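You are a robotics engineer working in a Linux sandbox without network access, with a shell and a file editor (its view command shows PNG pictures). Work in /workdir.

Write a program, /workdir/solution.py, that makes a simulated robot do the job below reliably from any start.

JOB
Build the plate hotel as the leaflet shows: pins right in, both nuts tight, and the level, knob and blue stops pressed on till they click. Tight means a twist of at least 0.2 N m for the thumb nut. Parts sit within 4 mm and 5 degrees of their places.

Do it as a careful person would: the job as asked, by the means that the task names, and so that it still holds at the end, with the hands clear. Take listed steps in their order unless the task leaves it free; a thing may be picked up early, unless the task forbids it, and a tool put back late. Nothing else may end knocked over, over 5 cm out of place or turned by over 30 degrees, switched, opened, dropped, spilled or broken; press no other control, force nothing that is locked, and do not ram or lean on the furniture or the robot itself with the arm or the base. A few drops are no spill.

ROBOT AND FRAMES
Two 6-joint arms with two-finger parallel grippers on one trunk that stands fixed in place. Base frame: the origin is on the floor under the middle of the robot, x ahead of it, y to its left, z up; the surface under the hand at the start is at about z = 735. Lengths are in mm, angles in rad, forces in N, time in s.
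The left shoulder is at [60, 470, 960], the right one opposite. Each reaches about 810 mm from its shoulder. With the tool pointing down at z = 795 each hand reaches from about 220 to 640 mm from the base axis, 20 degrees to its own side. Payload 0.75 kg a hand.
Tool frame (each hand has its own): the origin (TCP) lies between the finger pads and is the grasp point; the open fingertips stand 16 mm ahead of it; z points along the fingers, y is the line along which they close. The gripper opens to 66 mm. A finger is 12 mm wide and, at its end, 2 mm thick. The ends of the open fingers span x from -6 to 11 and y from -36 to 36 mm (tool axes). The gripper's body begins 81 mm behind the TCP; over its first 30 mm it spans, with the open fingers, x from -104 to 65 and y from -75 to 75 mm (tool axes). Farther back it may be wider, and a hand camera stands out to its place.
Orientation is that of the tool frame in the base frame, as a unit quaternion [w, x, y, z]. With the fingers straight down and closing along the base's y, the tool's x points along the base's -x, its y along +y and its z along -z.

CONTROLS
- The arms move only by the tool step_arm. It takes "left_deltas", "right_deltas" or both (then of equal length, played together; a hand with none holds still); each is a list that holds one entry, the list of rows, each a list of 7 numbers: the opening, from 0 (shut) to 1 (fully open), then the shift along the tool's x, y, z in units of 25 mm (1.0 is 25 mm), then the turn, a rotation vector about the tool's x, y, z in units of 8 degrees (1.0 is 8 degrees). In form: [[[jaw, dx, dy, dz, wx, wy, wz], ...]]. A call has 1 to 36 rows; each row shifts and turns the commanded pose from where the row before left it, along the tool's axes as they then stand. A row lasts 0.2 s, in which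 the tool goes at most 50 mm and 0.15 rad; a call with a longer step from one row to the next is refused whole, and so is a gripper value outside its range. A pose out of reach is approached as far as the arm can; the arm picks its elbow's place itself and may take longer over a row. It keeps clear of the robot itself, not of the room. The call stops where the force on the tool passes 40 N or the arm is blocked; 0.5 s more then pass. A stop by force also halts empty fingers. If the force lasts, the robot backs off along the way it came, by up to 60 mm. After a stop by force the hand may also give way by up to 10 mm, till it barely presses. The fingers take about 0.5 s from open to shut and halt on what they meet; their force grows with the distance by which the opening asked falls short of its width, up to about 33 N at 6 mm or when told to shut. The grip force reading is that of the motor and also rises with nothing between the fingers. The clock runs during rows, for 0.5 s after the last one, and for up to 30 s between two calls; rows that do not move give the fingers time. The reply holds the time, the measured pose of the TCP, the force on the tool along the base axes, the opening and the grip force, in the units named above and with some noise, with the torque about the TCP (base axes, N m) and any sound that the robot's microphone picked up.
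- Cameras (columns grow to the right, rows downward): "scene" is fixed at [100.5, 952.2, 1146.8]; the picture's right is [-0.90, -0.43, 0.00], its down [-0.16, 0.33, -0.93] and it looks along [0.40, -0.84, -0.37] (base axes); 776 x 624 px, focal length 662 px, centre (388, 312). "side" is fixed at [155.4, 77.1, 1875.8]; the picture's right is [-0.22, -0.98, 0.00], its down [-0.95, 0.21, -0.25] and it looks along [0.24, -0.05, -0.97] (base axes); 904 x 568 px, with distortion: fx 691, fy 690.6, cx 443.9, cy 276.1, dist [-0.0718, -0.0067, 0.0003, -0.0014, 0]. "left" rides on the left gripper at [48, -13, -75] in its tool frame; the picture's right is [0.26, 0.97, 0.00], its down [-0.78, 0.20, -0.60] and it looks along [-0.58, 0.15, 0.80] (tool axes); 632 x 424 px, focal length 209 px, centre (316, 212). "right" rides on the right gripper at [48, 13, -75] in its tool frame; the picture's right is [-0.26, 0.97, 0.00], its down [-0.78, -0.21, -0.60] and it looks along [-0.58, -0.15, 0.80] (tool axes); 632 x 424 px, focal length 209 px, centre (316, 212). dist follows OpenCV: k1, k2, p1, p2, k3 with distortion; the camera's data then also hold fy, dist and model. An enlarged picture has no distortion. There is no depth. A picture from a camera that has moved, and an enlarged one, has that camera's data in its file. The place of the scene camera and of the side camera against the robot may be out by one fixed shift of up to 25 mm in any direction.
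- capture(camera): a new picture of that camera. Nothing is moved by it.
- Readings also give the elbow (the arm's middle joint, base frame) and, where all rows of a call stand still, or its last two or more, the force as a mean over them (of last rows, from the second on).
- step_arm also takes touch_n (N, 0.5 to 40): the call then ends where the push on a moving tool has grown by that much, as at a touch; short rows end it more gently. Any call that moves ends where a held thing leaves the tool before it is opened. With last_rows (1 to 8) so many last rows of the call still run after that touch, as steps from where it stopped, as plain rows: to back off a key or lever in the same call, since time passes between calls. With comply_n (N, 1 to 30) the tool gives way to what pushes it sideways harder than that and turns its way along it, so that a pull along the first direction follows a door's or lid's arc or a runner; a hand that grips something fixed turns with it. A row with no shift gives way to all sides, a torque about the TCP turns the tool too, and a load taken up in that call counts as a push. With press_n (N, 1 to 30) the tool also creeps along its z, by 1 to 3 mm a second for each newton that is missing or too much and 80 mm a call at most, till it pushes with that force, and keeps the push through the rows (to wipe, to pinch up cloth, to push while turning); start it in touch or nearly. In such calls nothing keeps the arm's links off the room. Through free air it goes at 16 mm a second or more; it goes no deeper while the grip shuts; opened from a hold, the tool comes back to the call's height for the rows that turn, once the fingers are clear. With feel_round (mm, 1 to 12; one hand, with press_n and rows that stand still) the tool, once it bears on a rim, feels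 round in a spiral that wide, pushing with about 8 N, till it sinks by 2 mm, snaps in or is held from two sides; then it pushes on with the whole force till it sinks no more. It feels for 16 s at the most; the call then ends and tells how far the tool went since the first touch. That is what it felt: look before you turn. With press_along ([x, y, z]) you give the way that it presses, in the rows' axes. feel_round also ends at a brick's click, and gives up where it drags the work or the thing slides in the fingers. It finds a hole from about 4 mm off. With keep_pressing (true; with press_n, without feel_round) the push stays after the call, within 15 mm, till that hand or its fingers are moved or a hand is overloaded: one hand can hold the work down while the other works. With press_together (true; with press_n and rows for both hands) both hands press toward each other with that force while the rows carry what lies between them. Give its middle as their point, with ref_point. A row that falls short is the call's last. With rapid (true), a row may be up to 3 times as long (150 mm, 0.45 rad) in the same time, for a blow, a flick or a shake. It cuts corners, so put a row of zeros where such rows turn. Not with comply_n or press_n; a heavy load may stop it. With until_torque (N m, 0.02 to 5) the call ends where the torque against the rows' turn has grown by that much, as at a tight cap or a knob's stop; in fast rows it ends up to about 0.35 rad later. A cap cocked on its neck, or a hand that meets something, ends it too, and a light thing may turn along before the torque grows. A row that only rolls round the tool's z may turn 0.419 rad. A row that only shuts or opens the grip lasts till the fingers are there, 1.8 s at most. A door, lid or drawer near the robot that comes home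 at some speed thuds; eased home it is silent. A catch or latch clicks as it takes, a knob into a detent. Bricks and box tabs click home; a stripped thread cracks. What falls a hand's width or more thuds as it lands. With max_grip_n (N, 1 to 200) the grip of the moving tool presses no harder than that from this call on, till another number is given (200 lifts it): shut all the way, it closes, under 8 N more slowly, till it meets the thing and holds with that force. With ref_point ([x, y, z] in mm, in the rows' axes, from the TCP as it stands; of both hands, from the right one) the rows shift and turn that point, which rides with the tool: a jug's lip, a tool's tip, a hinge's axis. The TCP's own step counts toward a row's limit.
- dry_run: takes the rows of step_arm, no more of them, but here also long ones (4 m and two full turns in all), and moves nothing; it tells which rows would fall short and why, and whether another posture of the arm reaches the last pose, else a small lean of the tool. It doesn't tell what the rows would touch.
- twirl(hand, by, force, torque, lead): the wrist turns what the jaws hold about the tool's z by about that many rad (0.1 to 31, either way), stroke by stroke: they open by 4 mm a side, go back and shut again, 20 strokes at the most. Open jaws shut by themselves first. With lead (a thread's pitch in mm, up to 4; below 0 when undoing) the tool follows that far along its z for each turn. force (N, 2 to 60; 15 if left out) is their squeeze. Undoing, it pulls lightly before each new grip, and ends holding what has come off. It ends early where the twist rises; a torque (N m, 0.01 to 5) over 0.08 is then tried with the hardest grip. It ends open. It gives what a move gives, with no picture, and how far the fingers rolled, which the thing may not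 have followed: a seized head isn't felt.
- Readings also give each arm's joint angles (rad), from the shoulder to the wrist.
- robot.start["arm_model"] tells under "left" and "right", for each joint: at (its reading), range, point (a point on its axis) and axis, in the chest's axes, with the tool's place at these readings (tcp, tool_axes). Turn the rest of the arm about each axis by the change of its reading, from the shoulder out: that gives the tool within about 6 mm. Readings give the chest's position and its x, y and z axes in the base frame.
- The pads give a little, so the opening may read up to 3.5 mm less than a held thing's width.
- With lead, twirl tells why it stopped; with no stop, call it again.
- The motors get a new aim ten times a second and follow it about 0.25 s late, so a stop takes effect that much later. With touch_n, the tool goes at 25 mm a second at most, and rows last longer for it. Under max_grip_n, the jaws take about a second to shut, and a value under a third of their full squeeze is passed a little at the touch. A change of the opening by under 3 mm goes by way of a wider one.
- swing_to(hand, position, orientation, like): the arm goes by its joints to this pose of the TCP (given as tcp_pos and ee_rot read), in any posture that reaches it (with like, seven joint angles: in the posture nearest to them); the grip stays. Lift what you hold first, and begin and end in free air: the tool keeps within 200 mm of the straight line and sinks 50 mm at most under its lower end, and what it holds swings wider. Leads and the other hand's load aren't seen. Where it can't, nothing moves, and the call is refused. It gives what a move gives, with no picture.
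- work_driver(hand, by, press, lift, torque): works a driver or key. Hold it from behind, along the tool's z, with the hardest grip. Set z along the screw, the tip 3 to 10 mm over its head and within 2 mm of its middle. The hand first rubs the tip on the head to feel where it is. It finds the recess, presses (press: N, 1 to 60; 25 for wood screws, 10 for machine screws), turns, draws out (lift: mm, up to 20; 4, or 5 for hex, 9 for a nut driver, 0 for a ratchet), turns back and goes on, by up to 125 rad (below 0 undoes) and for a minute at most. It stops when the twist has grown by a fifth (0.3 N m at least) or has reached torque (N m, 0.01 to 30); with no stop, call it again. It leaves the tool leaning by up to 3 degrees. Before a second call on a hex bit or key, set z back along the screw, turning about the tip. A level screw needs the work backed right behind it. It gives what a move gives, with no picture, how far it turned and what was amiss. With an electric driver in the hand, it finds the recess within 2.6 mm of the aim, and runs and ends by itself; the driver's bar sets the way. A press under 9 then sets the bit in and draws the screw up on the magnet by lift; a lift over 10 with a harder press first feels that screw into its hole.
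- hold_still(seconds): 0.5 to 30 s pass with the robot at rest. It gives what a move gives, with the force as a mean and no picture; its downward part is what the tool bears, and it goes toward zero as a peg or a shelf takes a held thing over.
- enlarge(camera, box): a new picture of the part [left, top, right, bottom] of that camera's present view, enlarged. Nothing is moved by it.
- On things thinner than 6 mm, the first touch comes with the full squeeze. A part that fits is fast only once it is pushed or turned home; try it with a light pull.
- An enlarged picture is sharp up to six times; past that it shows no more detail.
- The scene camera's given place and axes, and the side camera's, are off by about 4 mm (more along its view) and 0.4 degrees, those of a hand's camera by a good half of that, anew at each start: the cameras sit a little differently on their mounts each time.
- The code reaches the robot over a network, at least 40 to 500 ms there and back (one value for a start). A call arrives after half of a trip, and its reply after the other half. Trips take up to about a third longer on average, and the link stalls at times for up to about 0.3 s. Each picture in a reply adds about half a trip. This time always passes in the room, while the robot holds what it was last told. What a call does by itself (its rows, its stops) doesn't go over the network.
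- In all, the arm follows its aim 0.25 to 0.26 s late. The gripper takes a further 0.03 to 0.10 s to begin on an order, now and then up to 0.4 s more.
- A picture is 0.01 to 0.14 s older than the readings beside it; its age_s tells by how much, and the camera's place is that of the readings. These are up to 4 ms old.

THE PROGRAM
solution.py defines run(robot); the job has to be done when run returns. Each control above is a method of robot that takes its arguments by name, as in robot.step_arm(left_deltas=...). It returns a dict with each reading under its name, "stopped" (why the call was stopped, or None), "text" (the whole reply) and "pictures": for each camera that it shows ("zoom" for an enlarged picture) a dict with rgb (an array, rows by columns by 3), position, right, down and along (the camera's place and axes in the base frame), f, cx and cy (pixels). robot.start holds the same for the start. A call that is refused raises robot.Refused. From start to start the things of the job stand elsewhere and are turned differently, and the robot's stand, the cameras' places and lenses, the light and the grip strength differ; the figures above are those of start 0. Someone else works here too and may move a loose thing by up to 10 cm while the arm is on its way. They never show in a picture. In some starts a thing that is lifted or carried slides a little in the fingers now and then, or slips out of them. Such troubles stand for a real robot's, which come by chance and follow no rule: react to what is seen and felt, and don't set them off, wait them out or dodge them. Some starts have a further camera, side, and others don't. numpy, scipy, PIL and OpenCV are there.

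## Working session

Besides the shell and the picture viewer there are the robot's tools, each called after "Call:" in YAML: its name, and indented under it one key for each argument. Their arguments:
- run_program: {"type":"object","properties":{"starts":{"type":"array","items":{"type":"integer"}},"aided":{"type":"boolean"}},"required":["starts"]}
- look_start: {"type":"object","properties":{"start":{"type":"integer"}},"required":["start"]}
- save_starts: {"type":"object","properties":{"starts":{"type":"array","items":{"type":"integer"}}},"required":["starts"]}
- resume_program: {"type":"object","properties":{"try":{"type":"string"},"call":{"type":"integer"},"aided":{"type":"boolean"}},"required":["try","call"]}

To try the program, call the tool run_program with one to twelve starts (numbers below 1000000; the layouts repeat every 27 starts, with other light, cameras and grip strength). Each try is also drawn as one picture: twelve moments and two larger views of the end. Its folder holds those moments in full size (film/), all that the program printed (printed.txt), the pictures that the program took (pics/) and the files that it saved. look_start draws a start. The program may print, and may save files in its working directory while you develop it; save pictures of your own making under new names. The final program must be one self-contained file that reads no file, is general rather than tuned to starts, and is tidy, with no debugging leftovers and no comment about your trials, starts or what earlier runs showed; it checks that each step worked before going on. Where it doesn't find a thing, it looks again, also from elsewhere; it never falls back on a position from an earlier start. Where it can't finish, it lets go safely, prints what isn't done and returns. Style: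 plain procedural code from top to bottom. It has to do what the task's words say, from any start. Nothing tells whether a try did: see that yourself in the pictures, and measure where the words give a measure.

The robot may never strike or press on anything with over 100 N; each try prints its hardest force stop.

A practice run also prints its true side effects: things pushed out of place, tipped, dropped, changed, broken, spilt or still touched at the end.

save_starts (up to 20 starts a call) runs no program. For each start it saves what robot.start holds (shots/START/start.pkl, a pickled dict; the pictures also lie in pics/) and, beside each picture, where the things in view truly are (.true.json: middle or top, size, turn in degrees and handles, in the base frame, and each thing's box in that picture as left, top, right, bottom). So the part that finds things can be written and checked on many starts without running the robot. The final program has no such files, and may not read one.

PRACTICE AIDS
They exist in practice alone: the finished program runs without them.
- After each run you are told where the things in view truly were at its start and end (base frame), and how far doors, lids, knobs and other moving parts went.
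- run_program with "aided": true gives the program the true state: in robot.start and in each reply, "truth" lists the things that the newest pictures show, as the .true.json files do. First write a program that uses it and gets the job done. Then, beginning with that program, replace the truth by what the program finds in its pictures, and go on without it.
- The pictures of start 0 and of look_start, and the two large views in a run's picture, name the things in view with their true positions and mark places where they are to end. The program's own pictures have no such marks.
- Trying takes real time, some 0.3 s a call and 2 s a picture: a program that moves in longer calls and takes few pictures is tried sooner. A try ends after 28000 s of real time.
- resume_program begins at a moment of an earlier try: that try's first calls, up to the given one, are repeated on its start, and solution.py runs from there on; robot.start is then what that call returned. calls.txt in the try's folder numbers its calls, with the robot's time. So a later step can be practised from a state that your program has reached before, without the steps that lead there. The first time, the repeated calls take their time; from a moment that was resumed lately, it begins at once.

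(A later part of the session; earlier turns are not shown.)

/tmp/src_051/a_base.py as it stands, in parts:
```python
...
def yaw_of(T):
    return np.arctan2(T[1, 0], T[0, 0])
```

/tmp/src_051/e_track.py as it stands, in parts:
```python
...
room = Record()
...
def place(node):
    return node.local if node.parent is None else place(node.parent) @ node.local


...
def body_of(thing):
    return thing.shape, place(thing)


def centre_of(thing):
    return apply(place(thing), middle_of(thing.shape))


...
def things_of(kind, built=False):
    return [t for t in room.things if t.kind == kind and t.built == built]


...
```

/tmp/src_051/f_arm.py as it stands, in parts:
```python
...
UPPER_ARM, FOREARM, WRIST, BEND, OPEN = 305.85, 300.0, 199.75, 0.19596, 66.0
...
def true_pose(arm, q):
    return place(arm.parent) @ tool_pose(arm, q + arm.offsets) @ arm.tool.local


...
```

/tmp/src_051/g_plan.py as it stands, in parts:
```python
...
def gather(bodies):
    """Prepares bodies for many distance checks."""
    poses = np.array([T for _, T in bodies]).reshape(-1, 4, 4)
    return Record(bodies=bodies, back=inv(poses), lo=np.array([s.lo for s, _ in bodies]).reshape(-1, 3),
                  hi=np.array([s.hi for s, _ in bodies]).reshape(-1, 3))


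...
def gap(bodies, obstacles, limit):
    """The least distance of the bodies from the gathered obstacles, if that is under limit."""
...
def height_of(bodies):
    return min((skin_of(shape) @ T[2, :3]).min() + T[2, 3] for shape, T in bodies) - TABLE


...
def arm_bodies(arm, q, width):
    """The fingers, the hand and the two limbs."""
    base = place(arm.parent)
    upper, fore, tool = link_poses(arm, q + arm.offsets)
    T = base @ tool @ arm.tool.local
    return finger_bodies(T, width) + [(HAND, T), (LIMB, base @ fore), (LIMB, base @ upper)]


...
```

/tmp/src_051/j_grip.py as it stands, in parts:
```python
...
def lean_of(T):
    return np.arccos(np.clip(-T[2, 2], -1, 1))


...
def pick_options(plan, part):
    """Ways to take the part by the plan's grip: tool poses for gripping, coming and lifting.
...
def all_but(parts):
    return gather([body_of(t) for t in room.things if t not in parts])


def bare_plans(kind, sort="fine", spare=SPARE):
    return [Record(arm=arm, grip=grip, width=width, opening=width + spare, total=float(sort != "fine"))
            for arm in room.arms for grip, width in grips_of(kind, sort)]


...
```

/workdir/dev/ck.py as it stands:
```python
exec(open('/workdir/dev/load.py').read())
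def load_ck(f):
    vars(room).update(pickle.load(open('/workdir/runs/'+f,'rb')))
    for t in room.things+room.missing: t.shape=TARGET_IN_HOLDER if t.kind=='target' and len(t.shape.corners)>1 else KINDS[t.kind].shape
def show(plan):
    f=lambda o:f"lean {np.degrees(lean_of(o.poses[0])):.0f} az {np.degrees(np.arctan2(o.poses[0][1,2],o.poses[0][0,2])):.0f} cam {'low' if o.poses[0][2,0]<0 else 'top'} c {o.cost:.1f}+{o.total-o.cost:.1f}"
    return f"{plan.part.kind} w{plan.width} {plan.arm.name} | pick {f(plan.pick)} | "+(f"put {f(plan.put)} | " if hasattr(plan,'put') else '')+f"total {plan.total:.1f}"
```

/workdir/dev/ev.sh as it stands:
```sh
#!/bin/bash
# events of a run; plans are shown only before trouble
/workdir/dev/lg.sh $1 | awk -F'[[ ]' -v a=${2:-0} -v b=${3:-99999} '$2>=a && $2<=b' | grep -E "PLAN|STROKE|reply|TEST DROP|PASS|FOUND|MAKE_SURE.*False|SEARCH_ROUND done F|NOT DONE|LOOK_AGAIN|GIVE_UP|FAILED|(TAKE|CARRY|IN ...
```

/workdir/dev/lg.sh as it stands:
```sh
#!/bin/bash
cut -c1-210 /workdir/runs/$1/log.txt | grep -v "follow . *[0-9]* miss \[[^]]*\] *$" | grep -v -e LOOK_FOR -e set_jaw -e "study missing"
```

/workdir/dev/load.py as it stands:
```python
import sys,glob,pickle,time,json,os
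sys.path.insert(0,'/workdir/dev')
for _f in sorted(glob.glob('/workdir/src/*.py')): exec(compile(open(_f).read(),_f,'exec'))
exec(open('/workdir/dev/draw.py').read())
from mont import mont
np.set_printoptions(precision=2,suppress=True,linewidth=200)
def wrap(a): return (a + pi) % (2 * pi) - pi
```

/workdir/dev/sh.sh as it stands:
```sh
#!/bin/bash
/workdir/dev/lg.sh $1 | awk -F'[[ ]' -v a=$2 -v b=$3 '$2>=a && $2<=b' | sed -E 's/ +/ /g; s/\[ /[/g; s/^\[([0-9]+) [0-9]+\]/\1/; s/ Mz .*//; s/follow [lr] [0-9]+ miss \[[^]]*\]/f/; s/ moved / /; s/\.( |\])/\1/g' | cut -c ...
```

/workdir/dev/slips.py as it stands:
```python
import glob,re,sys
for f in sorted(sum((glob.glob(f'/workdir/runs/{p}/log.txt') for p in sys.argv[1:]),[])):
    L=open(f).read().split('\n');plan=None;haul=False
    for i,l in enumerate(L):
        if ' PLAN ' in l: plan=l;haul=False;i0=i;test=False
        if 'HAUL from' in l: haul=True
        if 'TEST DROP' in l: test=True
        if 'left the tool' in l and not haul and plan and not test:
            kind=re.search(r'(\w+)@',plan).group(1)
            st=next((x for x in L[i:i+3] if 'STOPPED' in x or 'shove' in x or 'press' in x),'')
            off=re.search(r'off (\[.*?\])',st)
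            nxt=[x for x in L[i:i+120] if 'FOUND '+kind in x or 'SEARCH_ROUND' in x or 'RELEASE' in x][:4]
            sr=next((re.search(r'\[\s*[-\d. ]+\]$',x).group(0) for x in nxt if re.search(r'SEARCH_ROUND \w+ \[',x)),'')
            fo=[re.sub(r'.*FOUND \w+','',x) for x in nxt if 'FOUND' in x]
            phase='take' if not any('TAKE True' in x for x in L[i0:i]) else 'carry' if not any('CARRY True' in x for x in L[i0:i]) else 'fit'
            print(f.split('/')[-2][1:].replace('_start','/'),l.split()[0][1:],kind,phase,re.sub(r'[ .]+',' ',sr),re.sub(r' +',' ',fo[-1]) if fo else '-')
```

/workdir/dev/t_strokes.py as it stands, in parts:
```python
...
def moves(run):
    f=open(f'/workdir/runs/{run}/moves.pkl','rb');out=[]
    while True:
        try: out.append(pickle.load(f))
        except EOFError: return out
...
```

```bash
cd /workdir; cat src/c_parts.py; cat > /tmp/t1.py <<'E'
exec(open('/workdir/dev/ck.py').read())
load_ck('051_start139/ck_765.pkl')
import pickle
f=open('/workdir/runs/051_start139/moves.pkl','rb');M=[]
while True:
    try: M.append(pickle.load(f))
    except EOFError: break
m=[x for x in M if abs(x[7]-1349.7)<0.3][0]
print(m[0],m[5],m[6],len(m[2]))
arm=room.arms[0]
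print('q0',m[1][0].round(3),'end',m[3].round(3))
for q in [m[1][0]]+m[2][:6]+[m[3]]:
    T=true_pose(arm,q);b=arm_bodies(arm,q,43)
    out=[]
    for t in room.things:
        g=[gap([x],gather([body_of(t)]),40) for x in b]
        if min(g)<30: out.append((t.kind,centre_of(t).round(),np.round(g)))
    print(q.round(2),T[:3,3].round(),T[:3,2].round(2),T[:3,0].round(2),out)
o=room.arms[1];print(o.q,place(o.tool)[:3,3])
E
python /tmp/t1.py
```

```text
# ---------------------------------------------------------------- the kit and the robot's body

TABLE = 735.0
BOTH = (-1, 1)
PAD = np.array([2.8, 0, 11.0])


def peg(centre, r, lo, hi, axis="z"):
    return lathe(axis, centre, [(r, lo), (r, hi - 1.8), (r - 1, hi)])


def foot_solids():
    solids = [box(-165, 165, -100, 100, 0, 14, 4), lathe("z", (-135.3, -59.8), [(16.7, 14), (16.7, 20)]),
              hole("z", (-135.3, -59.8), 13.4, 20, 1)]
    end_wall = (31.3, 14), (31.3, 54), (27.2, 54), (25.5, 51), (25.5, 14)
    long_wall = (14, 14), (14, 54), (9.3, 54), (7.6, 51), (7.6, 14)
    for x, s in itertools.product((-60, 60), BOTH):
        solids += [prism("y", [(x + s * a, z) for a, z in end_wall], 61.8, 89.8),
                   prism("x", [(75.8 + s * a, z) for a, z in long_wall], x - 25.5, x + 25.5),
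                   hole("y", (x, 34), 3.5, 75.8 + s * 14, s)]
    for s in BOTH:
        solids.append(box(138 + s * 18, 138 + s * 15.4, -74.8, -44.8, 14, 30))
        solids += [box(138 + s * 15.4, 138 + s * 2.9, -59.8 + t * 15, -59.8 + t * 12.4, 14, 30) for t in BOTH]
    return solids


def upright_solids():
    solids = [box(-25, 25, -6.9, 6.9, 0, 75.7), box(-9, 9, -6.9, 6.9, 115.8, 146.2),
              box(-9, 9, -6.9, 6.9, 172.3, 185.2), peg((0, 0), 2.9, 185.2, 208)]
    for s in BOTH:
        solids += [box(s * 9, s * 25, -6.9, 6.9, 75.7, 185.2), hole("y", (0, 20), 3.4, s * 6.9, s)]
    for top in (71.7, 142):
        solids.append(box(-19.7, 19.7, -16.4, -13.6, top - 20.3, top))
        solids += [box(s * 16.7, s * 19.7, -13.6, -6.9, top - 20.3, top) for s in BOTH]
    return solids


def nest_solids():
    solids = [box(-15, 15, -85.5, 85.5, 21.8, 29.8), box(-24, 24, -85.5, -81.7, 0, 21.8),
              box(-15, 15, 80.3, 85.5, 0, 21.8), peg((0, -74.6), 2.9, 29.8, 40)]
    for s, (outer, inner) in itertools.product(BOTH, ((-63.2, -44), (73.6, 54.4))):
        solids += [box(s * 15, s * 47, outer, inner, 24.7, 29.4), box(s * 44.6, s * 47, outer, inner, 29.4, 37.1),
                   box(s * 28, s * 44.6, outer, outer - 2.4 * np.sign(outer), 29.4, 37.1)]
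    return solids


def bar_solids():
    return [box(-85, 85, -13, 13, 0, 10), peg((0, 0), 4, 10, 22)] + [hole("z", (x, 0), 4, 10, 1) for x in (-60, 60)]


def pin_solids():
    a = np.arange(6) * pi / 3
    return [prism("y", np.c_[cos(a), sin(a)] * 9.2, -30, 0, 1.5), peg((0, 0), 2.9, 0, 29, "y")]


def post_solids():
    wall = (6.4, 43.7), (6.4, 58), (4.1, 58), (2.5, 56.4), (2.5, 43.7)
    return ([box(-15, 15, -12, 12, 0, 40, 1.5), box(-26.6, 26.6, -6.4, 6.4, 40, 43.7, 1.5)]
            + [prism("x", [(s * a, z) for a, z in wall], -26.6, 26.6, 1.5) for s in BOTH]
            + [box(s * 25.2, s * 26.6, -2.5, 2.5, 43.7, 58, 1.5) for s in BOTH])


def finger_shape(s):
    """One finger, in the tool frame, with the gripper shut. Only its tip and its long edges show well in pictures."""
    def section(z, back, front, outer):
        return [(x, s * y, z) for x in (back, front) for y in (0.095 * (16 - z), outer)]
    knee = section(-39.5, -21.2, 19.2, 25.5)
    base = section(-47, -25, 26.5, 27) + section(-53, -26, 26, 27) + section(-59, -21.5, 21.4, 27)
    shape = make_shape([hull(section(15.7, -1.7, 7.8, 2.0) + knee, 1.0), hull(knee + base, 3.0),
                        box(-18.9, 18.9, s * 7.7, s * 26.1, -78, -59, 1.0)])
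    shape.samples = shape.samples[(shape.samples[:, 2] > -30) | (np.abs(shape.samples[:, 5]) > 0.5)]
    return shape


def hand_solids():
    bracket = (-116, -106), (-104, -84), (-60, -100), (-36, -108), (-36, -130), (-72, -132)
    return [box(-31, 31, -76, 76, -95, -74), box(-36, 25, -25, 25, -135, -95), box(30, 68, -27, 27, -90, -64),
            prism("y", bracket, -26, 26), lathe("z", (0, 0), [(40, -235), (40, -130)])]


def laid_down(shape, R):
    """The pose in which the shape, turned by R, touches the table with its bulk over the origin."""
    points = shape.samples[:, :3] @ R.T
    return pose(R, -np.r_[np.percentile(points[:, :2], (3, 97), axis=0).mean(0), points[:, 2].min()])


def make_kind(solids, rest=np.eye(4), symmetry=1, axis=EZ, tilts=(-60, 60), falls=(), **grips):
    """rest is the pose on the table, and falls are the turns by which the part may lie otherwise.

    A grip is (point, closing line, width). The fine ones fit the part; the rough ones move it
    on the table, and the spare ones do so when it has fallen.
    tilts bound the tool's lean at the seat, positive with the camera on top.
    """
    shape = make_shape(solids)
    return Record(shape=shape, rest=rest, falls=[laid_down(shape, R) for R in falls], grips=grips, tilts=radians(tilts),
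                  turns=[pose(turn(axis * 2 * pi * k / symmetry)) for k in range(symmetry)])


def round_kind(solids, height, width, tilts=(-55, 55), length=18, side=90):
    return make_kind(solids, symmetry=24, tilts=tilts, falls=[rot_y(-radians(side)), rot_y(pi)],
                     fine=[((0, 0, height), EY, width)],
                     spare=[((0, 0, length - 7.5), EY, width), ((0, 0, length / 2), EZ, length)])


HOLDER = [box(-30, 30, -14.2, 14.2, -6, -0.6, 1.5), box(-26.8, 26.8, -6.3, 6.3, -0.6, 11.5, 1.5)]
TARGET_IN_HOLDER = make_shape(HOLDER + [box(-23, 23, -2, 2, 11.5, 60, 1.5)])
FINGERS = {s: finger_shape(s) for s in BOTH}
HAND = make_shape(hand_solids())
LIMB = make_shape([lathe("z", (0, 0), [(44, -30), (44, 310)])])
KINDS = {
    "foot": make_kind(foot_solids(), fine=[((x, 75.8, 42), EY, 28) for x in (-60, 60)]
                      + [((138, -59.8, 23), EY, 30), ((138, -59.8, 23), EX, 36)]
                      + [((-135.3, -59.8, 20.5), rot_z(k * pi / 4) @ EX, 33.4) for k in range(4)]),
    "upright": make_kind(upright_solids(), pose(rot_x(-pi / 2), (0, -92.6, 6.9)),
                         fine=[((0, -2, 100), EX, 50)], tilts=(45, 100),
                         falls=[rot_y(pi / 2), rot_y(-pi / 2), rot_x(pi / 2), np.eye(3)],
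                         spare=[((0, 0, z), EX, 50) for z in (65, 105)] + [((x, 0, 92), EY, 13.8) for x in (-17, 17)]),
    "pin": make_kind(pin_solids(), shift(0, 15, 8), 6, EY, (0, 50),
                     fine=[((0, -18, 1), EX, 18.4)], spare=[((0, -0.5, 0), EY, 59), ((0, 15, 0), EX, 5.8)]),
    "bar": make_kind(bar_solids(), symmetry=2, falls=[rot_x(pi / 2), rot_x(radians(127))],
                     fine=[((x, 0, 8), EY, 26) for x in (-22, 22)], rough=[((0, 0, 17.5), EX, 8)],
                     spare=[((0, 0, 17.5), EX, 8), ((22, 0, 5), EZ, 10)]),
    "nut": round_kind([lathe("z", (0, 0), [(7.8, 0), (7.8, 6.8)]), lathe("z", (0, 0), [(13, 6.8), (13, 17), (12, 18)]),
                       hole("z", (0, 0), 3.1, 18, 1), hole("z", (0, 0), 3.1, 0, -1)], 13, 26, (-48, 0)),
    "knob": round_kind([lathe("z", (0, 0), [(10.9, 0), (10.9, 12.8)]), hole("z", (0, 0), 4.2, 0, -1),
                        lathe("z", (0, 0), [(10.9, 12.8)] + rounded(16, 17.1, 29, 0, 3.5))], 22, 32, (-55, 0), 29, 82),
    "nest": make_kind(nest_solids(), fine=[((0, y, 26), EX, 30) for y in (30, 10)], tilts=(19, 42),
                      rough=[((s * 33, y, 27), EY, 19.2) for s in BOTH for y in (-53.6, 64)],
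                      falls=[rot_x(radians(181.2))], spare=[((0, y, 26), EX, 30) for y in (-15, 25)]),
    "stop": round_kind([lathe("z", (0, 0), rounded(9, 0, 18, 1, 1.7)), hole("z", (0, 0), 3.3, 0, -1)], 11.5, 18),
    "post": make_kind(post_solids(), symmetry=2,
                      fine=[((0, 0, 34), EY, 24), ((0, 0, 49), EY, 12.8)],
                      rough=[((0, 0, 50), EX, 53.2)], spare=[((0, 0, 22), EX, 30), ((0, 0, 26), EY, 24)],
                      falls=[rot_y(radians(-73)), rot_x(pi / 2), rot_y(pi)]),
    "level": round_kind([lathe("z", (0, 0), rounded(13, 0, 18, 1.8, 1))]
                        + [hole("z", (0, 0), r, 18, 1) for r in (2.7, 11.1)], 16, 26),
    "holder": make_kind(HOLDER),
    "target": make_kind([box(-23, 23, -2, 2, 0, 60, 1.5), print_on(box(-17, 17, -2, 2, 21.2, 55.2, 1.5))],
                        shift(0, 0, 6), 2, falls=[rot_x(pi / 2)], fine=[((0, 0, 46), EY, 4)], spare=[((0, 0, 40), EX, 46)]),
    "leaflet": make_kind([box(-209, 209, 0, 3, 0, 304, 5)], pose(rot_x(radians(-29.5)), (0, 0, 2))),
    "unseen": make_kind([box(170, 900, -800, 800, TABLE, TABLE + 90, 1e3),
                         prism("y", [(620, TABLE), (750, TABLE + 320), (950, TABLE + 320), (950, TABLE)], -800, 800, 1e3)]),
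    "leeway": make_kind([box(-265, 265, -200, 200, 0, 14, 1e3)]),
    "stand": make_kind([box(-300, 170, -690, 690, TABLE - 60, TABLE + 100, 1e3)]
                       + [lathe("z", (60, s * 470), [(95, TABLE + 100), (95, TABLE + 260)]) for s in BOTH]),
}
left [-5.1, 6.2, 0.1] [0.14, 0.06, 0.02] 44
q0 [ 0.87  0.97  0.72 -0.14  1.41 -2.29] end [ 0.87  0.95  0.75 -0.14  1.41 -2.29]
[ 0.87  0.97  0.72 -0.14  1.4  -2.29] [458.  35. 848.] [ 0.14  0.05 -0.99] [ 0.99 -0.01  0.14] [('stand', array([-68.,   0., 836.]), array([ 40.,  40.,  40.,  40., -75.])), ('upright', array([523.,  27., 853.]), array([31., 31.,  4., 40., 40.])), ('knob', array([527., -33., 959.]), array([40., 40., 19., 40., 40.])), ('nut', array([527.,  27., 954.]), array([40., 40.,  5., 40., 40.])), ('bar', array([527., -33., 946.]), array([35., 37., -1., 40., 40.])), ('nest', array([434.,  28., 817.]), array([14.,  3., 40., 40., 40.]))]
[ 0.87  0.92  0.77 -0.14  1.4  -2.29] [454.  40. 862.] [ 0.14  0.05 -0.99] [ 0.99 -0.01  0.14] [('stand', array([-68.,   0., 836.]), array([ 40.,  40.,  40.,  40., -74.])), ('upright', array([523.,  27., 853.]), array([37., 37.,  7., 40., 40.])), ('knob', array([527., -33., 959.]), array([40., 40., 25., 40., 40.])), ('nut', array([527.,  27., 954.]), array([40., 40.,  3., 40., 40.])), ('bar', array([527., -33., 946.]), array([40., 40.,  1., 40., 40.])), ('nest', array([434.,  28., 817.]), array([19., 16., 40., 40., 40.]))]
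[ 0.87  0.81  0.87 -0.14  1.4  -2.29] [444.  52. 890.] [ 0.14  0.05 -0.99] [ 0.99 -0.01  0.14] [('stand', array([-68.,   0., 836.]), array([ 40.,  40.,  40.,  40., -74.])), ('upright', array([523.,  27., 853.]), array([40., 40., 21., 40., 40.])), ('nut', array([527.,  27., 954.]), array([40., 40., 11., 40., 40.])), ('bar', array([527., -33., 946.]), array([40., 40., 16., 40., 40.]))]
[ 0.87  0.68  1.01 -0.14  1.4  -2.29] [429.  70. 923.] [ 0.14  0.05 -0.99] [ 0.99 -0.01  0.14] [('stand', array([-68.,   0., 836.]), array([ 40.,  40.,  40.,  40., -74.]))]
[ 0.87  0.57  1.12 -0.14  1.4  -2.27] [415.  88. 948.] [ 0.14  0.05 -0.99] [0.99 0.01 0.14] [('stand', array([-68.,   0., 836.]), array([ 40.,  40.,  40.,  40., -74.]))]
[ 0.86  0.57  1.12 -0.13  1.4  -2.15] [420.  92. 946.] [ 0.13  0.05 -0.99] [0.98 0.15 0.14] [('stand', array([-68.,   0., 836.]), array([ 40.,  40.,  40.,  40., -74.]))]
[ 0.84  0.58  1.12 -0.13  1.39 -2.03] [424.  95. 944.] [ 0.13  0.05 -0.99] [0.95 0.28 0.14] [('stand', array([-68.,   0., 836.]), array([ 40.,  40.,  40.,  40., -74.]))]
[ 0.87  0.95  0.75 -0.14  1.41 -2.29] [454.  40. 850.] [ 0.13  0.06 -0.99] [ 0.99 -0.01  0.13] [('stand', array([-68.,   0., 836.]), array([ 40.,  40.,  40.,  40., -74.])), ('upright', array([523.,  27., 853.]), array([34., 34.,  6., 40., 40.])), ('knob', array([527., -33., 959.]), array([40., 40., 23., 40., 40.])), ('nut', array([527.,  27., 954.]), array([40., 40.,  4., 40., 40.])), ('bar', array([527., -33., 946.]), array([39., 39.,  2., 40., 40.])), ('nest', array([434.,  28., 817.]), array([19.,  5., 40., 40., 40.]))]
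[-0.25 -0.59  1.9  -0.01  1.31 -1.81] [ 315.97 -543.74 1151.06]
```

```bash
cd /workdir; cat dev/sub.py; cat > /tmp/t2.py <<'E'
exec(open('/workdir/dev/ck.py').read())
load_ck('051_start134/ck_946.pkl')
print(place(things_of('foot')[0])[:3,3].round(),np.degrees(yaw_of(place(things_of('foot')[0]))), room.bench)
for p in things_of('stop'):
    print(centre_of(p).round(),p.fallen,place(p)[:3,2].round(2))
p=[t for t in things_of('stop') if t.fallen][0]
obs=all_but([p])
for sort in ('fine','spare'):
  for plan in bare_plans('stop',sort):
    o=pick_options(plan,p)
    for x in o[:50]:
        q=x.path;r=[]
        for angles in q[0],(q[0]+q[1])/2,q[1],q[2]:
            b=arm_bodies(plan.arm,angles,min(plan.opening,OPEN))
            r.append((round(gap(b[:2],obs,9)),round(gap(b[2:3],obs,20)),round(gap(b[3:4],obs,20)),round(height_of(b[2:4])),round(height_of(b[:2]),1)))
        print(sort,plan.arm.name,plan.width,round(np.degrees(lean_of(x.poses[0]))),round(x.cost,1),r)
E
python /tmp/t2.py | head -40; bash dev/ev.sh 051_start134 930 1000 | cut -c1-200 | head -30
```

```text
def sub(f,a,b,n=1):
    f='/workdir/'+(f if '/' in f else 'src/'+f+'.py')
    s=open(f).read(); assert a in s,(f,a); open(f,'w').write(s.replace(a,b) if n==0 else s.replace(a,b,n))
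def redef(f,name,new):
    import re
    f='/workdir/'+(f if '/' in f else 'src/'+f+'.py')
    s=open(f).read(); m=re.search(r'^def '+name+r'\(.*?(?=^\n\n(?:\S)|\Z)',s,re.S|re.M); assert m,(f,name)
    open(f,'w').write(s[:m.start()]+(new.strip('\n')+'\n' if new else '')+s[m.end()+(0 if new else 2):])
[407.  17. 734.] -90.60422752564452 (array([ 177.89, -507.04]), array([796.1 , 544.45]))
[ 632. -111.  744.] False [-0.  0.  1.]
[665.  41. 743.] True [ 0.52 -0.85 -0.01]
     935 reply ['heard: thud', 'stopped in row 25 (left hand): the held thing left the tool']
     935 travel FAILED
     935 CARRY False
     943 FOUND stop [664 41 744] up [1 -0 0] yaw 2
     946 FOUND stop [665 41 743] up [1 -0 -0] yaw -79
     946 GIVE_UP None
  ok 946:None 946:stop 976:None
976 PLAN None
     976 PASS begins
     976 PASS_OVER False
     977 CHECKPOINT 977 end
  ok
```

```bash
cd /workdir; cat src/m_site.py src/h_look.py
```

```text
# ---------------------------------------------------------------- making room
# The hands can build the hotel only with its front toward them, and cannot reach behind its tower.

SITE, NEAR_SITE = [pose(rot_z(-pi / 2), (x, -30, TABLE)) for x in (440, 398)]
LAG = 0.11
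PLATE = make_shape([box(-165, 165, -100, 100, 0, 55, 8)])
TOWER = make_shape([box(-90, 90, 55, 95, 0, 240, 8)])
SHELVES = make_shape([box(-110, 110, -105, 55, 0, 165, 8)])


def stands_well(foot, site):
    miss = twist_of(inv(site) @ place(foot))
    return abs(miss[0]) < 75 and -60 < miss[1] < 35 and abs(miss[5]) < 0.12


def way_of(foot, site):
    """The poses by which the foot is drawn near, then to the middle, and then turned.

    The turn ends LAG beyond the site, since the soft arms trail by that much.
    """
    T, way = place(foot), []
    beyond = site @ pose(rot_z(np.copysign(LAG, yaw_of(inv(T) @ site))))
    stops = [T, pose(T[:3, :3], (site[0, 3], *T[1:3, 3])), pose(T[:3, :3], (*site[:2, 3], T[2, 3])), site, beyond]
    for A, B in zip(stops, stops[1:]) if not stands_well(foot, site) else ():
        move = twist_of(inv(A) @ B)
        count = int(max(norm(move[:3]) / 15, norm(move[3:]) / 0.1))
        way += [blend(A, B, (k + 1) / count) for k in range(count)]
    return way


def loose_parts():
    """The parts that may be moved about on the table, the largest first."""
    return sorted((t for t in room.things if t.kind in KIT and t.kind not in ("foot", "leaflet", "target")
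                   and t.parent is None), key=lambda t: -np.prod(t.shape.hi - t.shape.lo))


def can_be_taken(part, site):
    """Whether a hand that reaches the part's seat will get at the part when its turn comes."""
    hands = {"post": ["right"], "level": ["left"]}.get(part.kind, ["left", "right"])
    built = {"upright": [], **dict.fromkeys(("pin", "bar", "nut", "knob"), [TOWER])}.get(part.kind, [TOWER, SHELVES])
    obstacles = gather([(shape, site) for shape in [KINDS["foot"].shape] + built]
                       + [body_of(t) for t in room.things if t.kind in ("stand", "leaflet", "target")])
    return any(plan.arm.name in hands for plan in all_picks(part, obstacles, 2.7))


def put_aside(part, lies_badly):
    """Takes the part to a free spot where it does not lie badly. False if there is no way to."""
    obstacles = all_but([part])
    picks = best_picks(part, obstacles)
    spots = (spot for spot in free_spots(part) if picks and not lies_badly(lying_at(part, spot)))
    plans = filter(None, (complete(picks, with_put, spot, obstacles) for spot in itertools.islice(spots, 150)))
    plans = by_cost(itertools.islice(plans, 3))
    if plans:
        move_part(plans[0])
    return bool(plans)


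def clear_around(parts, site):
    """Moves one neighbour away from these parts."""
    near = gather([body_of(part) for part in parts])

    def distance(other):
        return gap([body_of(other)], near, 90)
    return any(put_aside(other, lambda t: distance(t) < 90 or not can_be_taken(t, site))
               for other in sorted(loose_parts(), key=distance) if other not in parts and distance(other) < 90)


def hauls_for(arm, foot, way):
    """The grips on the foot by which the arm can follow the start of the way."""
    found = []
    for grip, width in grips_of("foot"):
        path = []
        for T in [place(foot) @ grip @ shift(0, 0, -BACK_OFF)] + [T @ grip for T in [place(foot)] + way[:12]]:
            q = joints_for(arm, T)
            if q is None or awkwardness(q) > 0.9 or (path and np.abs(q - path[-1]).max() > 0.6):
                break
            path.append(q)
        if len(path) > 2 and lean_of(grip) < radians(55):
            found.append(Record(arm=arm, grip=grip, width=width, opening=width + SPARE, path=path,
                                point=apply(grip, PAD), letdowns=letdowns_at(place(foot) @ grip)))
    return found


def plan_haul(foot, way, obstacles):
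    """A grip for each hand, far apart, with which both follow the way for long; or none."""
    def merit(pair):
        lever = min(norm(pair[0].point - pair[1].point), 220)
        shallow = sum(hand.point[2] < 22 for hand in pair)
        return min(len(hand.path) - 2 for hand in pair) * lever ** 2 * (lever > 100) / (
            1 + 3 * shallow + sum(0.3 * lean_of(hand.grip) ** 2 + 2 * hand.letdowns for hand in pair))

    def is_clear(pair):
        for angles in zip(*[hand.path for hand in pair]):
            left, right = [arm_bodies(hand.arm, q, hand.opening) for hand, q in zip(pair, angles)]
            if gap(left, gather(right), 25) < 25 or gap(left[:4] + right[:4], obstacles, 8) < 8:
                return False
        return True
    pairs = sorted(itertools.product(*[hauls_for(arm, foot, way) for arm in room.arms]), key=merit, reverse=True)
    return next((pair for pair in pairs if merit(pair) > 0 and is_clear(pair)), ())


def haul(foot, hands):
    """Grips the foot with both hands and slides it over the table."""
    park(hands[1].arm)
    holding = list(itertools.takewhile(lambda hand: reach_for(hand, foot, hand.grip, hand.path[0]), hands))
    if len(holding) == 2:
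        count = min(len(hand.path) for hand in hands)
        paths = [np.linspace(a, b, 3)[1:] for hand in hands
                 for a, b in zip([hand.arm.q] + hand.path[2:count], hand.path[2:count])]
        play([(hand.arm, aims_for(hand.arm, path)) for hand, path in zip(hands, np.reshape(paths, (2, -1, 6)))])
        for hand in hands:
            relax(hand.arm)
        now, own = [apply(place(hand.arm.tool), PAD) for hand in hands], [hand.point for hand in hands]
        R = rot_z(np.arctan2(*(now[1] - now[0])[1::-1]) - np.arctan2(*(own[1] - own[0])[1::-1]))
        set_on_table(foot, pose(R, (*(np.mean(now, 0) - R @ np.mean(own, 0))[:2], TABLE)), 5)
    room.letdowns += [place(foot) @ hand.grip for hand in hands[:len(holding) + 1] if not holds(hand.arm, hand.width)]
    for hand in holding:
        let_go(hand.arm, hand.opening)
    if not look_at(hands[0].arm, foot):
        look_again(hands[0].arm, foot)


def make_room(foot, site):
    """Brings the foot to where it can be worked on, and first every part out of its way and into reach.

    If a part is hemmed in behind the foot, the foot is drawn nearer.
    """
    def lies_badly(part, margin=22):
        return gap([body_of(part)], swept, margin) < margin or not can_be_taken(part, site if way else place(foot))
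    for _ in range(60):
        if not look_for(["foot"]):
            return False
        way = way_of(foot, site)
        hands = plan_haul(foot, way, all_but([foot]))
        wanted = hands or plan_haul(foot, way, all_but([foot] + loose_parts()))
        swept = gather([(PLATE, T) for T in way] + [body for hand in wanted for q in hand.path
                                                    for body in arm_bodies(hand.arm, q, hand.opening)[:4]])
        strays = [part for part in loose_parts() if lies_badly(part, 8)]
        if any(put_aside(part, lies_badly) for part in strays):
            continue
        hemmed_in = [part for part in strays if not best_picks(part, all_but([part]))]
        if hands:
            haul(foot, hands)
        elif not (hemmed_in and clear_around(hemmed_in, place(foot))):
            if hemmed_in and site is SITE:
                make_room(foot, NEAR_SITE)
            break
    foot.site = place(foot)
    return stands_well(foot, SITE)
# ---------------------------------------------------------------- looking

def shoot(arm, part=None):
    """A picture from the hand's camera, or an enlarged part of it."""
    if part is None:
        raw = listen(room.robot.capture(camera=arm.name))["pictures"][arm.name]
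    else:
        raw = listen(room.robot.enlarge(camera=arm.name, box=[int(v) for v in part]))["pictures"]["zoom"]
    picture = make_picture(raw)
    miss = twist_of(inv(tool_pose(arm, arm.q)) @ picture.pose @ inv(arm.mount))
    J = jacobian(arm, arm.q) * np.array([1, 1, 1, 600, 600, 600])[:, None]
    set_joints(arm, arm.q + J.T @ np.linalg.solve(J @ J.T + 100 * np.eye(6), miss * [1, 1, 1, 600, 600, 600]))
    return picture


def frame_round(arm, points, margin):
    """The part of the camera's view that holds these points and a margin in mm."""
    X = apply(inv(place(arm.camera)), points)
    X = X[in_picture(arm.lens, X, -60)]
    if not len(X):
        return None
    uv, slack = project(arm.lens, X), margin * arm.lens.f / X[:, 2:]
    lo, hi = np.maximum((uv - slack).min(0), 0), np.minimum((uv + slack).max(0), arm.lens.size)
    half = arm.lens.size * np.clip(((hi - lo) / arm.lens.size).max(), 0.2, 1) / 2
    middle = np.clip((lo + hi) / 2, half, arm.lens.size - half)
    return None if half[0] > 0.42 * arm.lens.size[0] else [*(middle - half), *(middle + half)]


def blockers_for(arm, thing, camera):
    """What may hide the thing from the arm's camera, as seen from there."""
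    other, back = other_arm(arm), inv(camera)
    tool = camera @ inv(arm.camera.local)
    carried = tool @ inv(place(arm.tool))
    found = [(shape, back @ T, 0.8) for shape, T in finger_bodies(tool, arm.width)]
    found += [(shape, back @ T, 8) for shape, T in arm_bodies(other, other.q, other.width)]
    return found + [(t.shape, back @ (carried if rides_on(t, arm.tool) else np.eye(4)) @ place(t), 0.3)
                    for t in room.things if t is not thing and t.kind != "unseen"]


def fit_from_coarse(pictures, shape, start, Z, S, blockers, slack):
    """Fits in ever sharper pictures, as wide at first as the prior (Z, S) asks for, up to slack mm."""
    fit, bodies = Record(pose=start, cov=S, match=0.0, weakest=0.0, count=0, score=0.0, proof=0.0), [(shape, np.eye(4))]
    sharpest = max(p.f for p in pictures)
    for usable in [p for p in pictures if p.f < 0.4 * sharpest], pictures:
        edges = edges_in_view(usable, bodies, fit.pose, (), 12)
        if len(edges):
            picture = max(usable, key=lambda p: p.f)
            J = edge_geometry(picture, edges, fit.pose)[2]
            doubt = 1.5 * np.sqrt(np.percentile(((J @ fit.cov) * J).sum(1), 80))
            first = np.clip(min(doubt, slack * np.median(norm(J[:, :3], axis=1))), 2.5, 14)
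            fit = fit_pose(usable, bodies, fit.pose, S, blockers, np.geomspace(first, 1, 4 if first < 5 else 6), Z)
    return fit


def fit_noise(shape, Z, f):
    """What one fit can be off by, however many edges agree: most along the line of sight."""
    size, middle = size_of(shape), middle_of(shape)
    sight = Z[:3, :3].T @ apply(Z, middle)
    blur = 0.08 + 0.25 * norm(sight) / f
    noise = np.diag([blur ** 2] * 3 + [(2 * blur / size) ** 2] * 3)
    noise[:3, :3] += np.outer(sight, sight) * (1.5 * blur / size) ** 2
    return adjoint(shift(middle)) @ noise @ adjoint(shift(middle)).T


def fit_thing(arm, pictures, thing, slack=10, thorough=False, swings=(0,)):
    """Fits the thing to the pictures, near where it is believed to be, with the camera swung by these angles."""
    shape, blockers = thing.shape, blockers_for(arm, thing, place(arm.camera))
    Z, H = relative(thing, arm.camera)
    S = H @ room.cov @ H.T + fit_noise(shape, Z, max(p.f for p in pictures))
    fit = max((fit_from_coarse(pictures, shape, pose(turn((a, b, 0))) @ Z, Z, S, blockers, slack)
               for a, b in itertools.product(swings, swings)), key=lambda fit: fit.score)
    widest = [p for p in pictures if p.f < 1.05 * pictures[0].f]
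    for _ in range(2 * thorough):
        start = slide_to_fit(widest, shape, fit.pose, blockers, S) if fit.match < 0.92 else fit.pose
        if np.abs(apply(start, [shape.lo, shape.hi]) - apply(fit.pose, [shape.lo, shape.hi])).max() < 1:
            break
        fit = max(fit, fit_from_coarse(pictures, shape, start, Z, S, blockers, 1.2), key=lambda fit: fit.score)
    fit.H, fit.S, fit.change = H, S, twist_of(inv(Z) @ fit.pose)
    fit.surprise = fit.change @ inv(S) @ fit.change
    return fit


def observe(arm, pictures, thing):
    """Takes in where the thing is, if that is about where it is believed to be.

    While the camera's direction is little known, a large thing is sought some degrees to all sides.
    """
    H = relative(thing, arm.camera)[1][3:]
    wide = np.trace(H @ room.cov @ H.T) > 0.025 ** 2 and norm(thing.shape.hi) > 150
    fit = fit_thing(arm, pictures, thing, swings=np.linspace(-0.12, 0.12, 5) if wide else (0,))
    if fit.count >= 12 and fit.match >= 0.65 and fit.surprise <= 40:
        correct(fit.H, fit.S, fit.change, fit.cov)


def calibrate_camera(arm, picture):
    """Finds how the camera sits on the hand, from the fingers in its picture."""
    Z, H = relative(arm.tool, arm.camera)
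    S = H @ room.cov @ H.T + np.diag(np.square([0.15, 0.15, 0.2, 0.001, 0.001, 0.001]))
    fingers, widths = finger_bodies(np.eye(4), arm.width), (10, 8, 6, 4, 3, 2, 1.4, 1.4)
    fit = max((fit_pose([picture], fingers, shift(step) @ Z, S, (), widths, Z)
               for step in itertools.product((-3, 3), repeat=3)), key=lambda fit: fit.score)
    if fit.match > 0.5:
        correct(H, S, twist_of(inv(Z) @ fit.pose), fit.cov)
    arm.lens = Record(f=picture.f, centre=picture.centre, size=picture.size)


def views_of(arm, point, distance, leans, across):
    """Joint angles that put the point into the clear half of the picture, the handiest first."""
    hold = inv(arm.camera.local @ pose(rot_x(0.45)) @ shift(0, 0, distance))
    found = []
    for lean, heading, roll in itertools.product(radians(leans), range(12), range(12)):
        ray = pose(rot_z(heading * pi / 6) @ rot_y(pi - lean) @ rot_z(roll * pi / 6), point)
        q = joints_for(arm, ray @ hold) if lean > 0 or heading == 0 else None
        if q is not None:
            askew = 0 if across is None else 1 - ray[:3, 0] @ across
            found.append((awkwardness(q) + 2 * lean + 0.15 * np.abs(q - arm.q).sum() + 6 * askew, q))
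    return [q for _, q in sorted(found, key=lambda item: item[0])]


def shows_from(arm, q, thing):
    """Whether little hides the thing from the camera at these joint angles."""
    camera = true_pose(arm, q) @ arm.camera.local
    points = apply(inv(camera) @ place(thing), (skin_of(thing.shape) + middle_of(thing.shape)) / 2)
    return unhidden(points, blockers_for(arm, thing, camera)).mean() > 0.85


def go_and_view(arm, point, distance, leans=(0, 15, 30, 45), across=None, thing=None):
    """Brings the camera to where it sees the point, and the thing if one is given.

    The picture's right is along across, if that is given. Empty fingers open, to hide less.
    """
    obstacles, arm.jaw = gather(surroundings(arm)), arm.jaw if load_of(arm) else OPEN
    for q in views_of(arm, point, distance, leans, across):
        if (clearance(arm, q, max(arm.jaw, arm.width), obstacles, 30) >= 30
                and (thing is None or shows_from(arm, q, thing)) and travel(arm, q)):
            return True
    return False


def look_over(arm, points, margin):
    """The camera's whole view and, if the points fill little of it, an enlargement of them."""
    part = frame_round(arm, points, margin)
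    return [shoot(arm)] + ([] if part is None else [shoot(arm, part)])


def shoot_clear_half(arm):
    width, height = arm.lens.size
    return [shoot(arm, (left * width, 0, (left + 0.55) * width, 0.55 * height)) for left in (0, 0.45)]
```

```bash
cd /workdir; bash dev/sh.sh 051_start134 925 936 | cut -c1-200; cat > /tmp/t1.py <<'E'
exec(open('/workdir/dev/ck.py').read())
load_ck('051_start134/ck_946.pkl')
import pickle
f=open('/workdir/runs/051_start134/moves.pkl','rb');M=[]
while True:
    try: M.append(pickle.load(f))
    except EOFError: break
m=[x for x in M if x[8]==['stop']][-1]
arm=room.arms[m[0]=='right']
for k,q in enumerate([m[1][0]]+m[2]):
    print(k,true_pose(arm,q)[:3,3].round(),end='; ')
print('end',true_pose(arm,m[3])[:3,3].round())
E
python /tmp/t1.py; python dev/slips.py '0[345]*' | tail -30
```

```text
926 see stop True [0 0.1 -0.2] 5.2 n 56 1.00/40/0 1.00/41/0 1.00/41/0
931 GRASP True
934 see stop True [-0.1 0 0.2] 0.1 n 31 1.00/23/0 0.97/21/0 0.96/20/0
934 TAKE True
935 reply ['heard: thud', 'stopped in row 25 (left hand): the held thing left the tool']
935 follow l STOPPED 40 miss [91.9 68 52.6] 
935 travel FAILED
935 CARRY False
0 [312. -44. 934.]; 1 [311. -44. 931.]; end [311. -44. 930.]
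30/16 903 nest carry  -
30/24 765 nest fit  -
31/22 109 upright take  -
31/28 954 post take  -
31/48 263 bar carry  -
33/12 59 nest take  -
35/34 713 nest take [ 336 -277 800 ]  [ 337. -278. 756.] up [0. 0. 1.] yaw -83
35/35 41 upright take [482 296 791 ]  [482. 296. 745.] up [ 0. -0. 1.] yaw 3
35/35 1134 nest carry [391 360 784 ]  [379. 381. 756.] up [-0. 0. 1.] yaw -168
40/101 441 bar carry [ 553 -327 822 ]  [ 532. -354. 741.] up [ 0.1 -0. 1. ] yaw -44
40/81 60 upright take [ 478 -227 790 ]  [ 476. -229. 747.] up [-0. -0. 1.] yaw -179
40/81 105 bar take [256 61 790 ]  [257. 65. 745.] up [-0. -0. 1.] yaw 67
41/101 978 bar carry [ 504 -257 961 ]  [ 572. -233. 746.] up [ 0. -0. 1.] yaw -1
43/2 101 upright carry [ 390 -378 868 ]  [ 458. -376. 746.] up [ 0. -0. 1.] yaw -166
44/107 584 nest take [ 311 -418 801 ]  [ 311. -419. 755.] up [ 0. -0. 1.] yaw 151
44/107 709 nest take [302 435 799 ]  [301. 435. 756.] up [-0. -0. 1.] yaw 159
44/107 1014 post take [ 652 -226 806 ]  [ 643. -253. 755.] up [1. 0. 0.3] yaw 73
46/120 908 nest carry [409 -97 912 ]  [ 351. -231. 757.] up [-0.1 -0. 1. ] yaw -83
46/122 239 bar take [282 -98 793 ]  [ 272. -108. 745.] up [-0. 0. 1.] yaw 103
46/122 798 nest take [453 432 801 ]  [453. 427. 755.] up [-0. 0. 1.] yaw -104
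47/133 74 upright carry [523 33 926 ]  [790. 728. 740.] up [ 0. -0.2 1. ] yaw -11
48/12 42 upright take [485 314 790 ]  [482. 315. 746.] up [-0. -0. 1.] yaw -7Traceback (most recent call last):
  File "/workdir/dev/slips.py", line 9, in <module>
    kind=re.search(r'(\w+)@',plan).group(1)
         ^^^^^^^^^^^^^^^^^^^^^^^^^^^^^^^
AttributeError: 'NoneType' object has no attribute 'group'
```

```bash
cd /workdir; cat > /tmp/t1.py <<'E'
exec(open('/workdir/dev/ck.py').read())
load_ck('051_start134/ck_946.pkl')
import pickle
f=open('/workdir/runs/051_start134/moves.pkl','rb');M=[]
while True:
    try: M.append(pickle.load(f))
    except EOFError: break
m=[x for x in M if x[8]==['stop'] and len(x[2])==40][0]
arm=room.arms[m[0]=='right']
for k,q in enumerate([m[1][0]]+m[2]):
    print(k,true_pose(arm,q)[:3,3].round(),end='; ')
print('end',true_pose(arm,m[3])[:3,3].round())
E
python /tmp/t1.py; grep -E "PLAN" runs/051_start134/log.txt | tail -5 | cut -c1-200
```

```text
0 [558. 183. 802.]; 1 [558. 183. 818.]; 2 [555. 185. 849.]; 3 [549. 189. 888.]; 4 [540. 194. 927.]; 5 [528. 201. 964.]; 6 [513. 210. 999.]; 7 [ 495.  221. 1033.]; 8 [ 474.  233. 1064.]; 9 [ 469.  229. 1065.]; 10 [ 465.  222. 1061.]; 11 [ 461.  216. 1057.]; 12 [ 457.  210. 1053.]; 13 [ 453.  204. 1050.]; 14 [ 449.  198. 1046.]; 15 [ 445.  192. 1042.]; 16 [ 440.  186. 1038.]; 17 [ 436.  180. 1035.]; 18 [ 431.  174. 1031.]; 19 [ 426.  169. 1027.]; 20 [ 421.  163. 1023.]; 21 [ 416.  158. 1020.]; 22 [ 411.  152. 1016.]; 23 [ 406.  147. 1012.]; 24 [ 401.  142. 1009.]; 25 [ 396.  137. 1005.]; 26 [ 390.  132. 1001.]; 27 [385. 127. 998.]; 28 [379. 123. 994.]; 29 [373. 118. 990.]; 30 [368. 114. 987.]; 31 [362. 109. 983.]; 32 [356. 105. 980.]; 33 [350. 101. 976.]; 34 [344.  97. 972.]; 35 [337.  93. 969.]; 36 [331.  90. 965.];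 37 [325.  86. 962.]; 38 [318.  83. 958.]; 39 [314.  80. 956.]; 40 [313.  80. 955.]; end [ 405.  148. 1007.]
[923 1535]  PLAN stop@[559. 182.] left -> [314.  78. 894.] | pick lean 0 az -15 cam top c 0.1+0.0 | put lean 2 az -0 cam low c 0.0+0.4 | total 0.8 1.6s
[946 1576]  PLAN None 1.1s
[946 1576]  PLAN stop@[ 632. -111.] right -> [313. -41. 895.] | pick lean 30 az 31 cam low c 0.4+0.0 | put lean 30 az 71 cam low c 0.0+0.8 | total 1.6 1.6s
[976 1621]  PLAN None 1.1s
[976 1621]  PLAN None 1.1s
```

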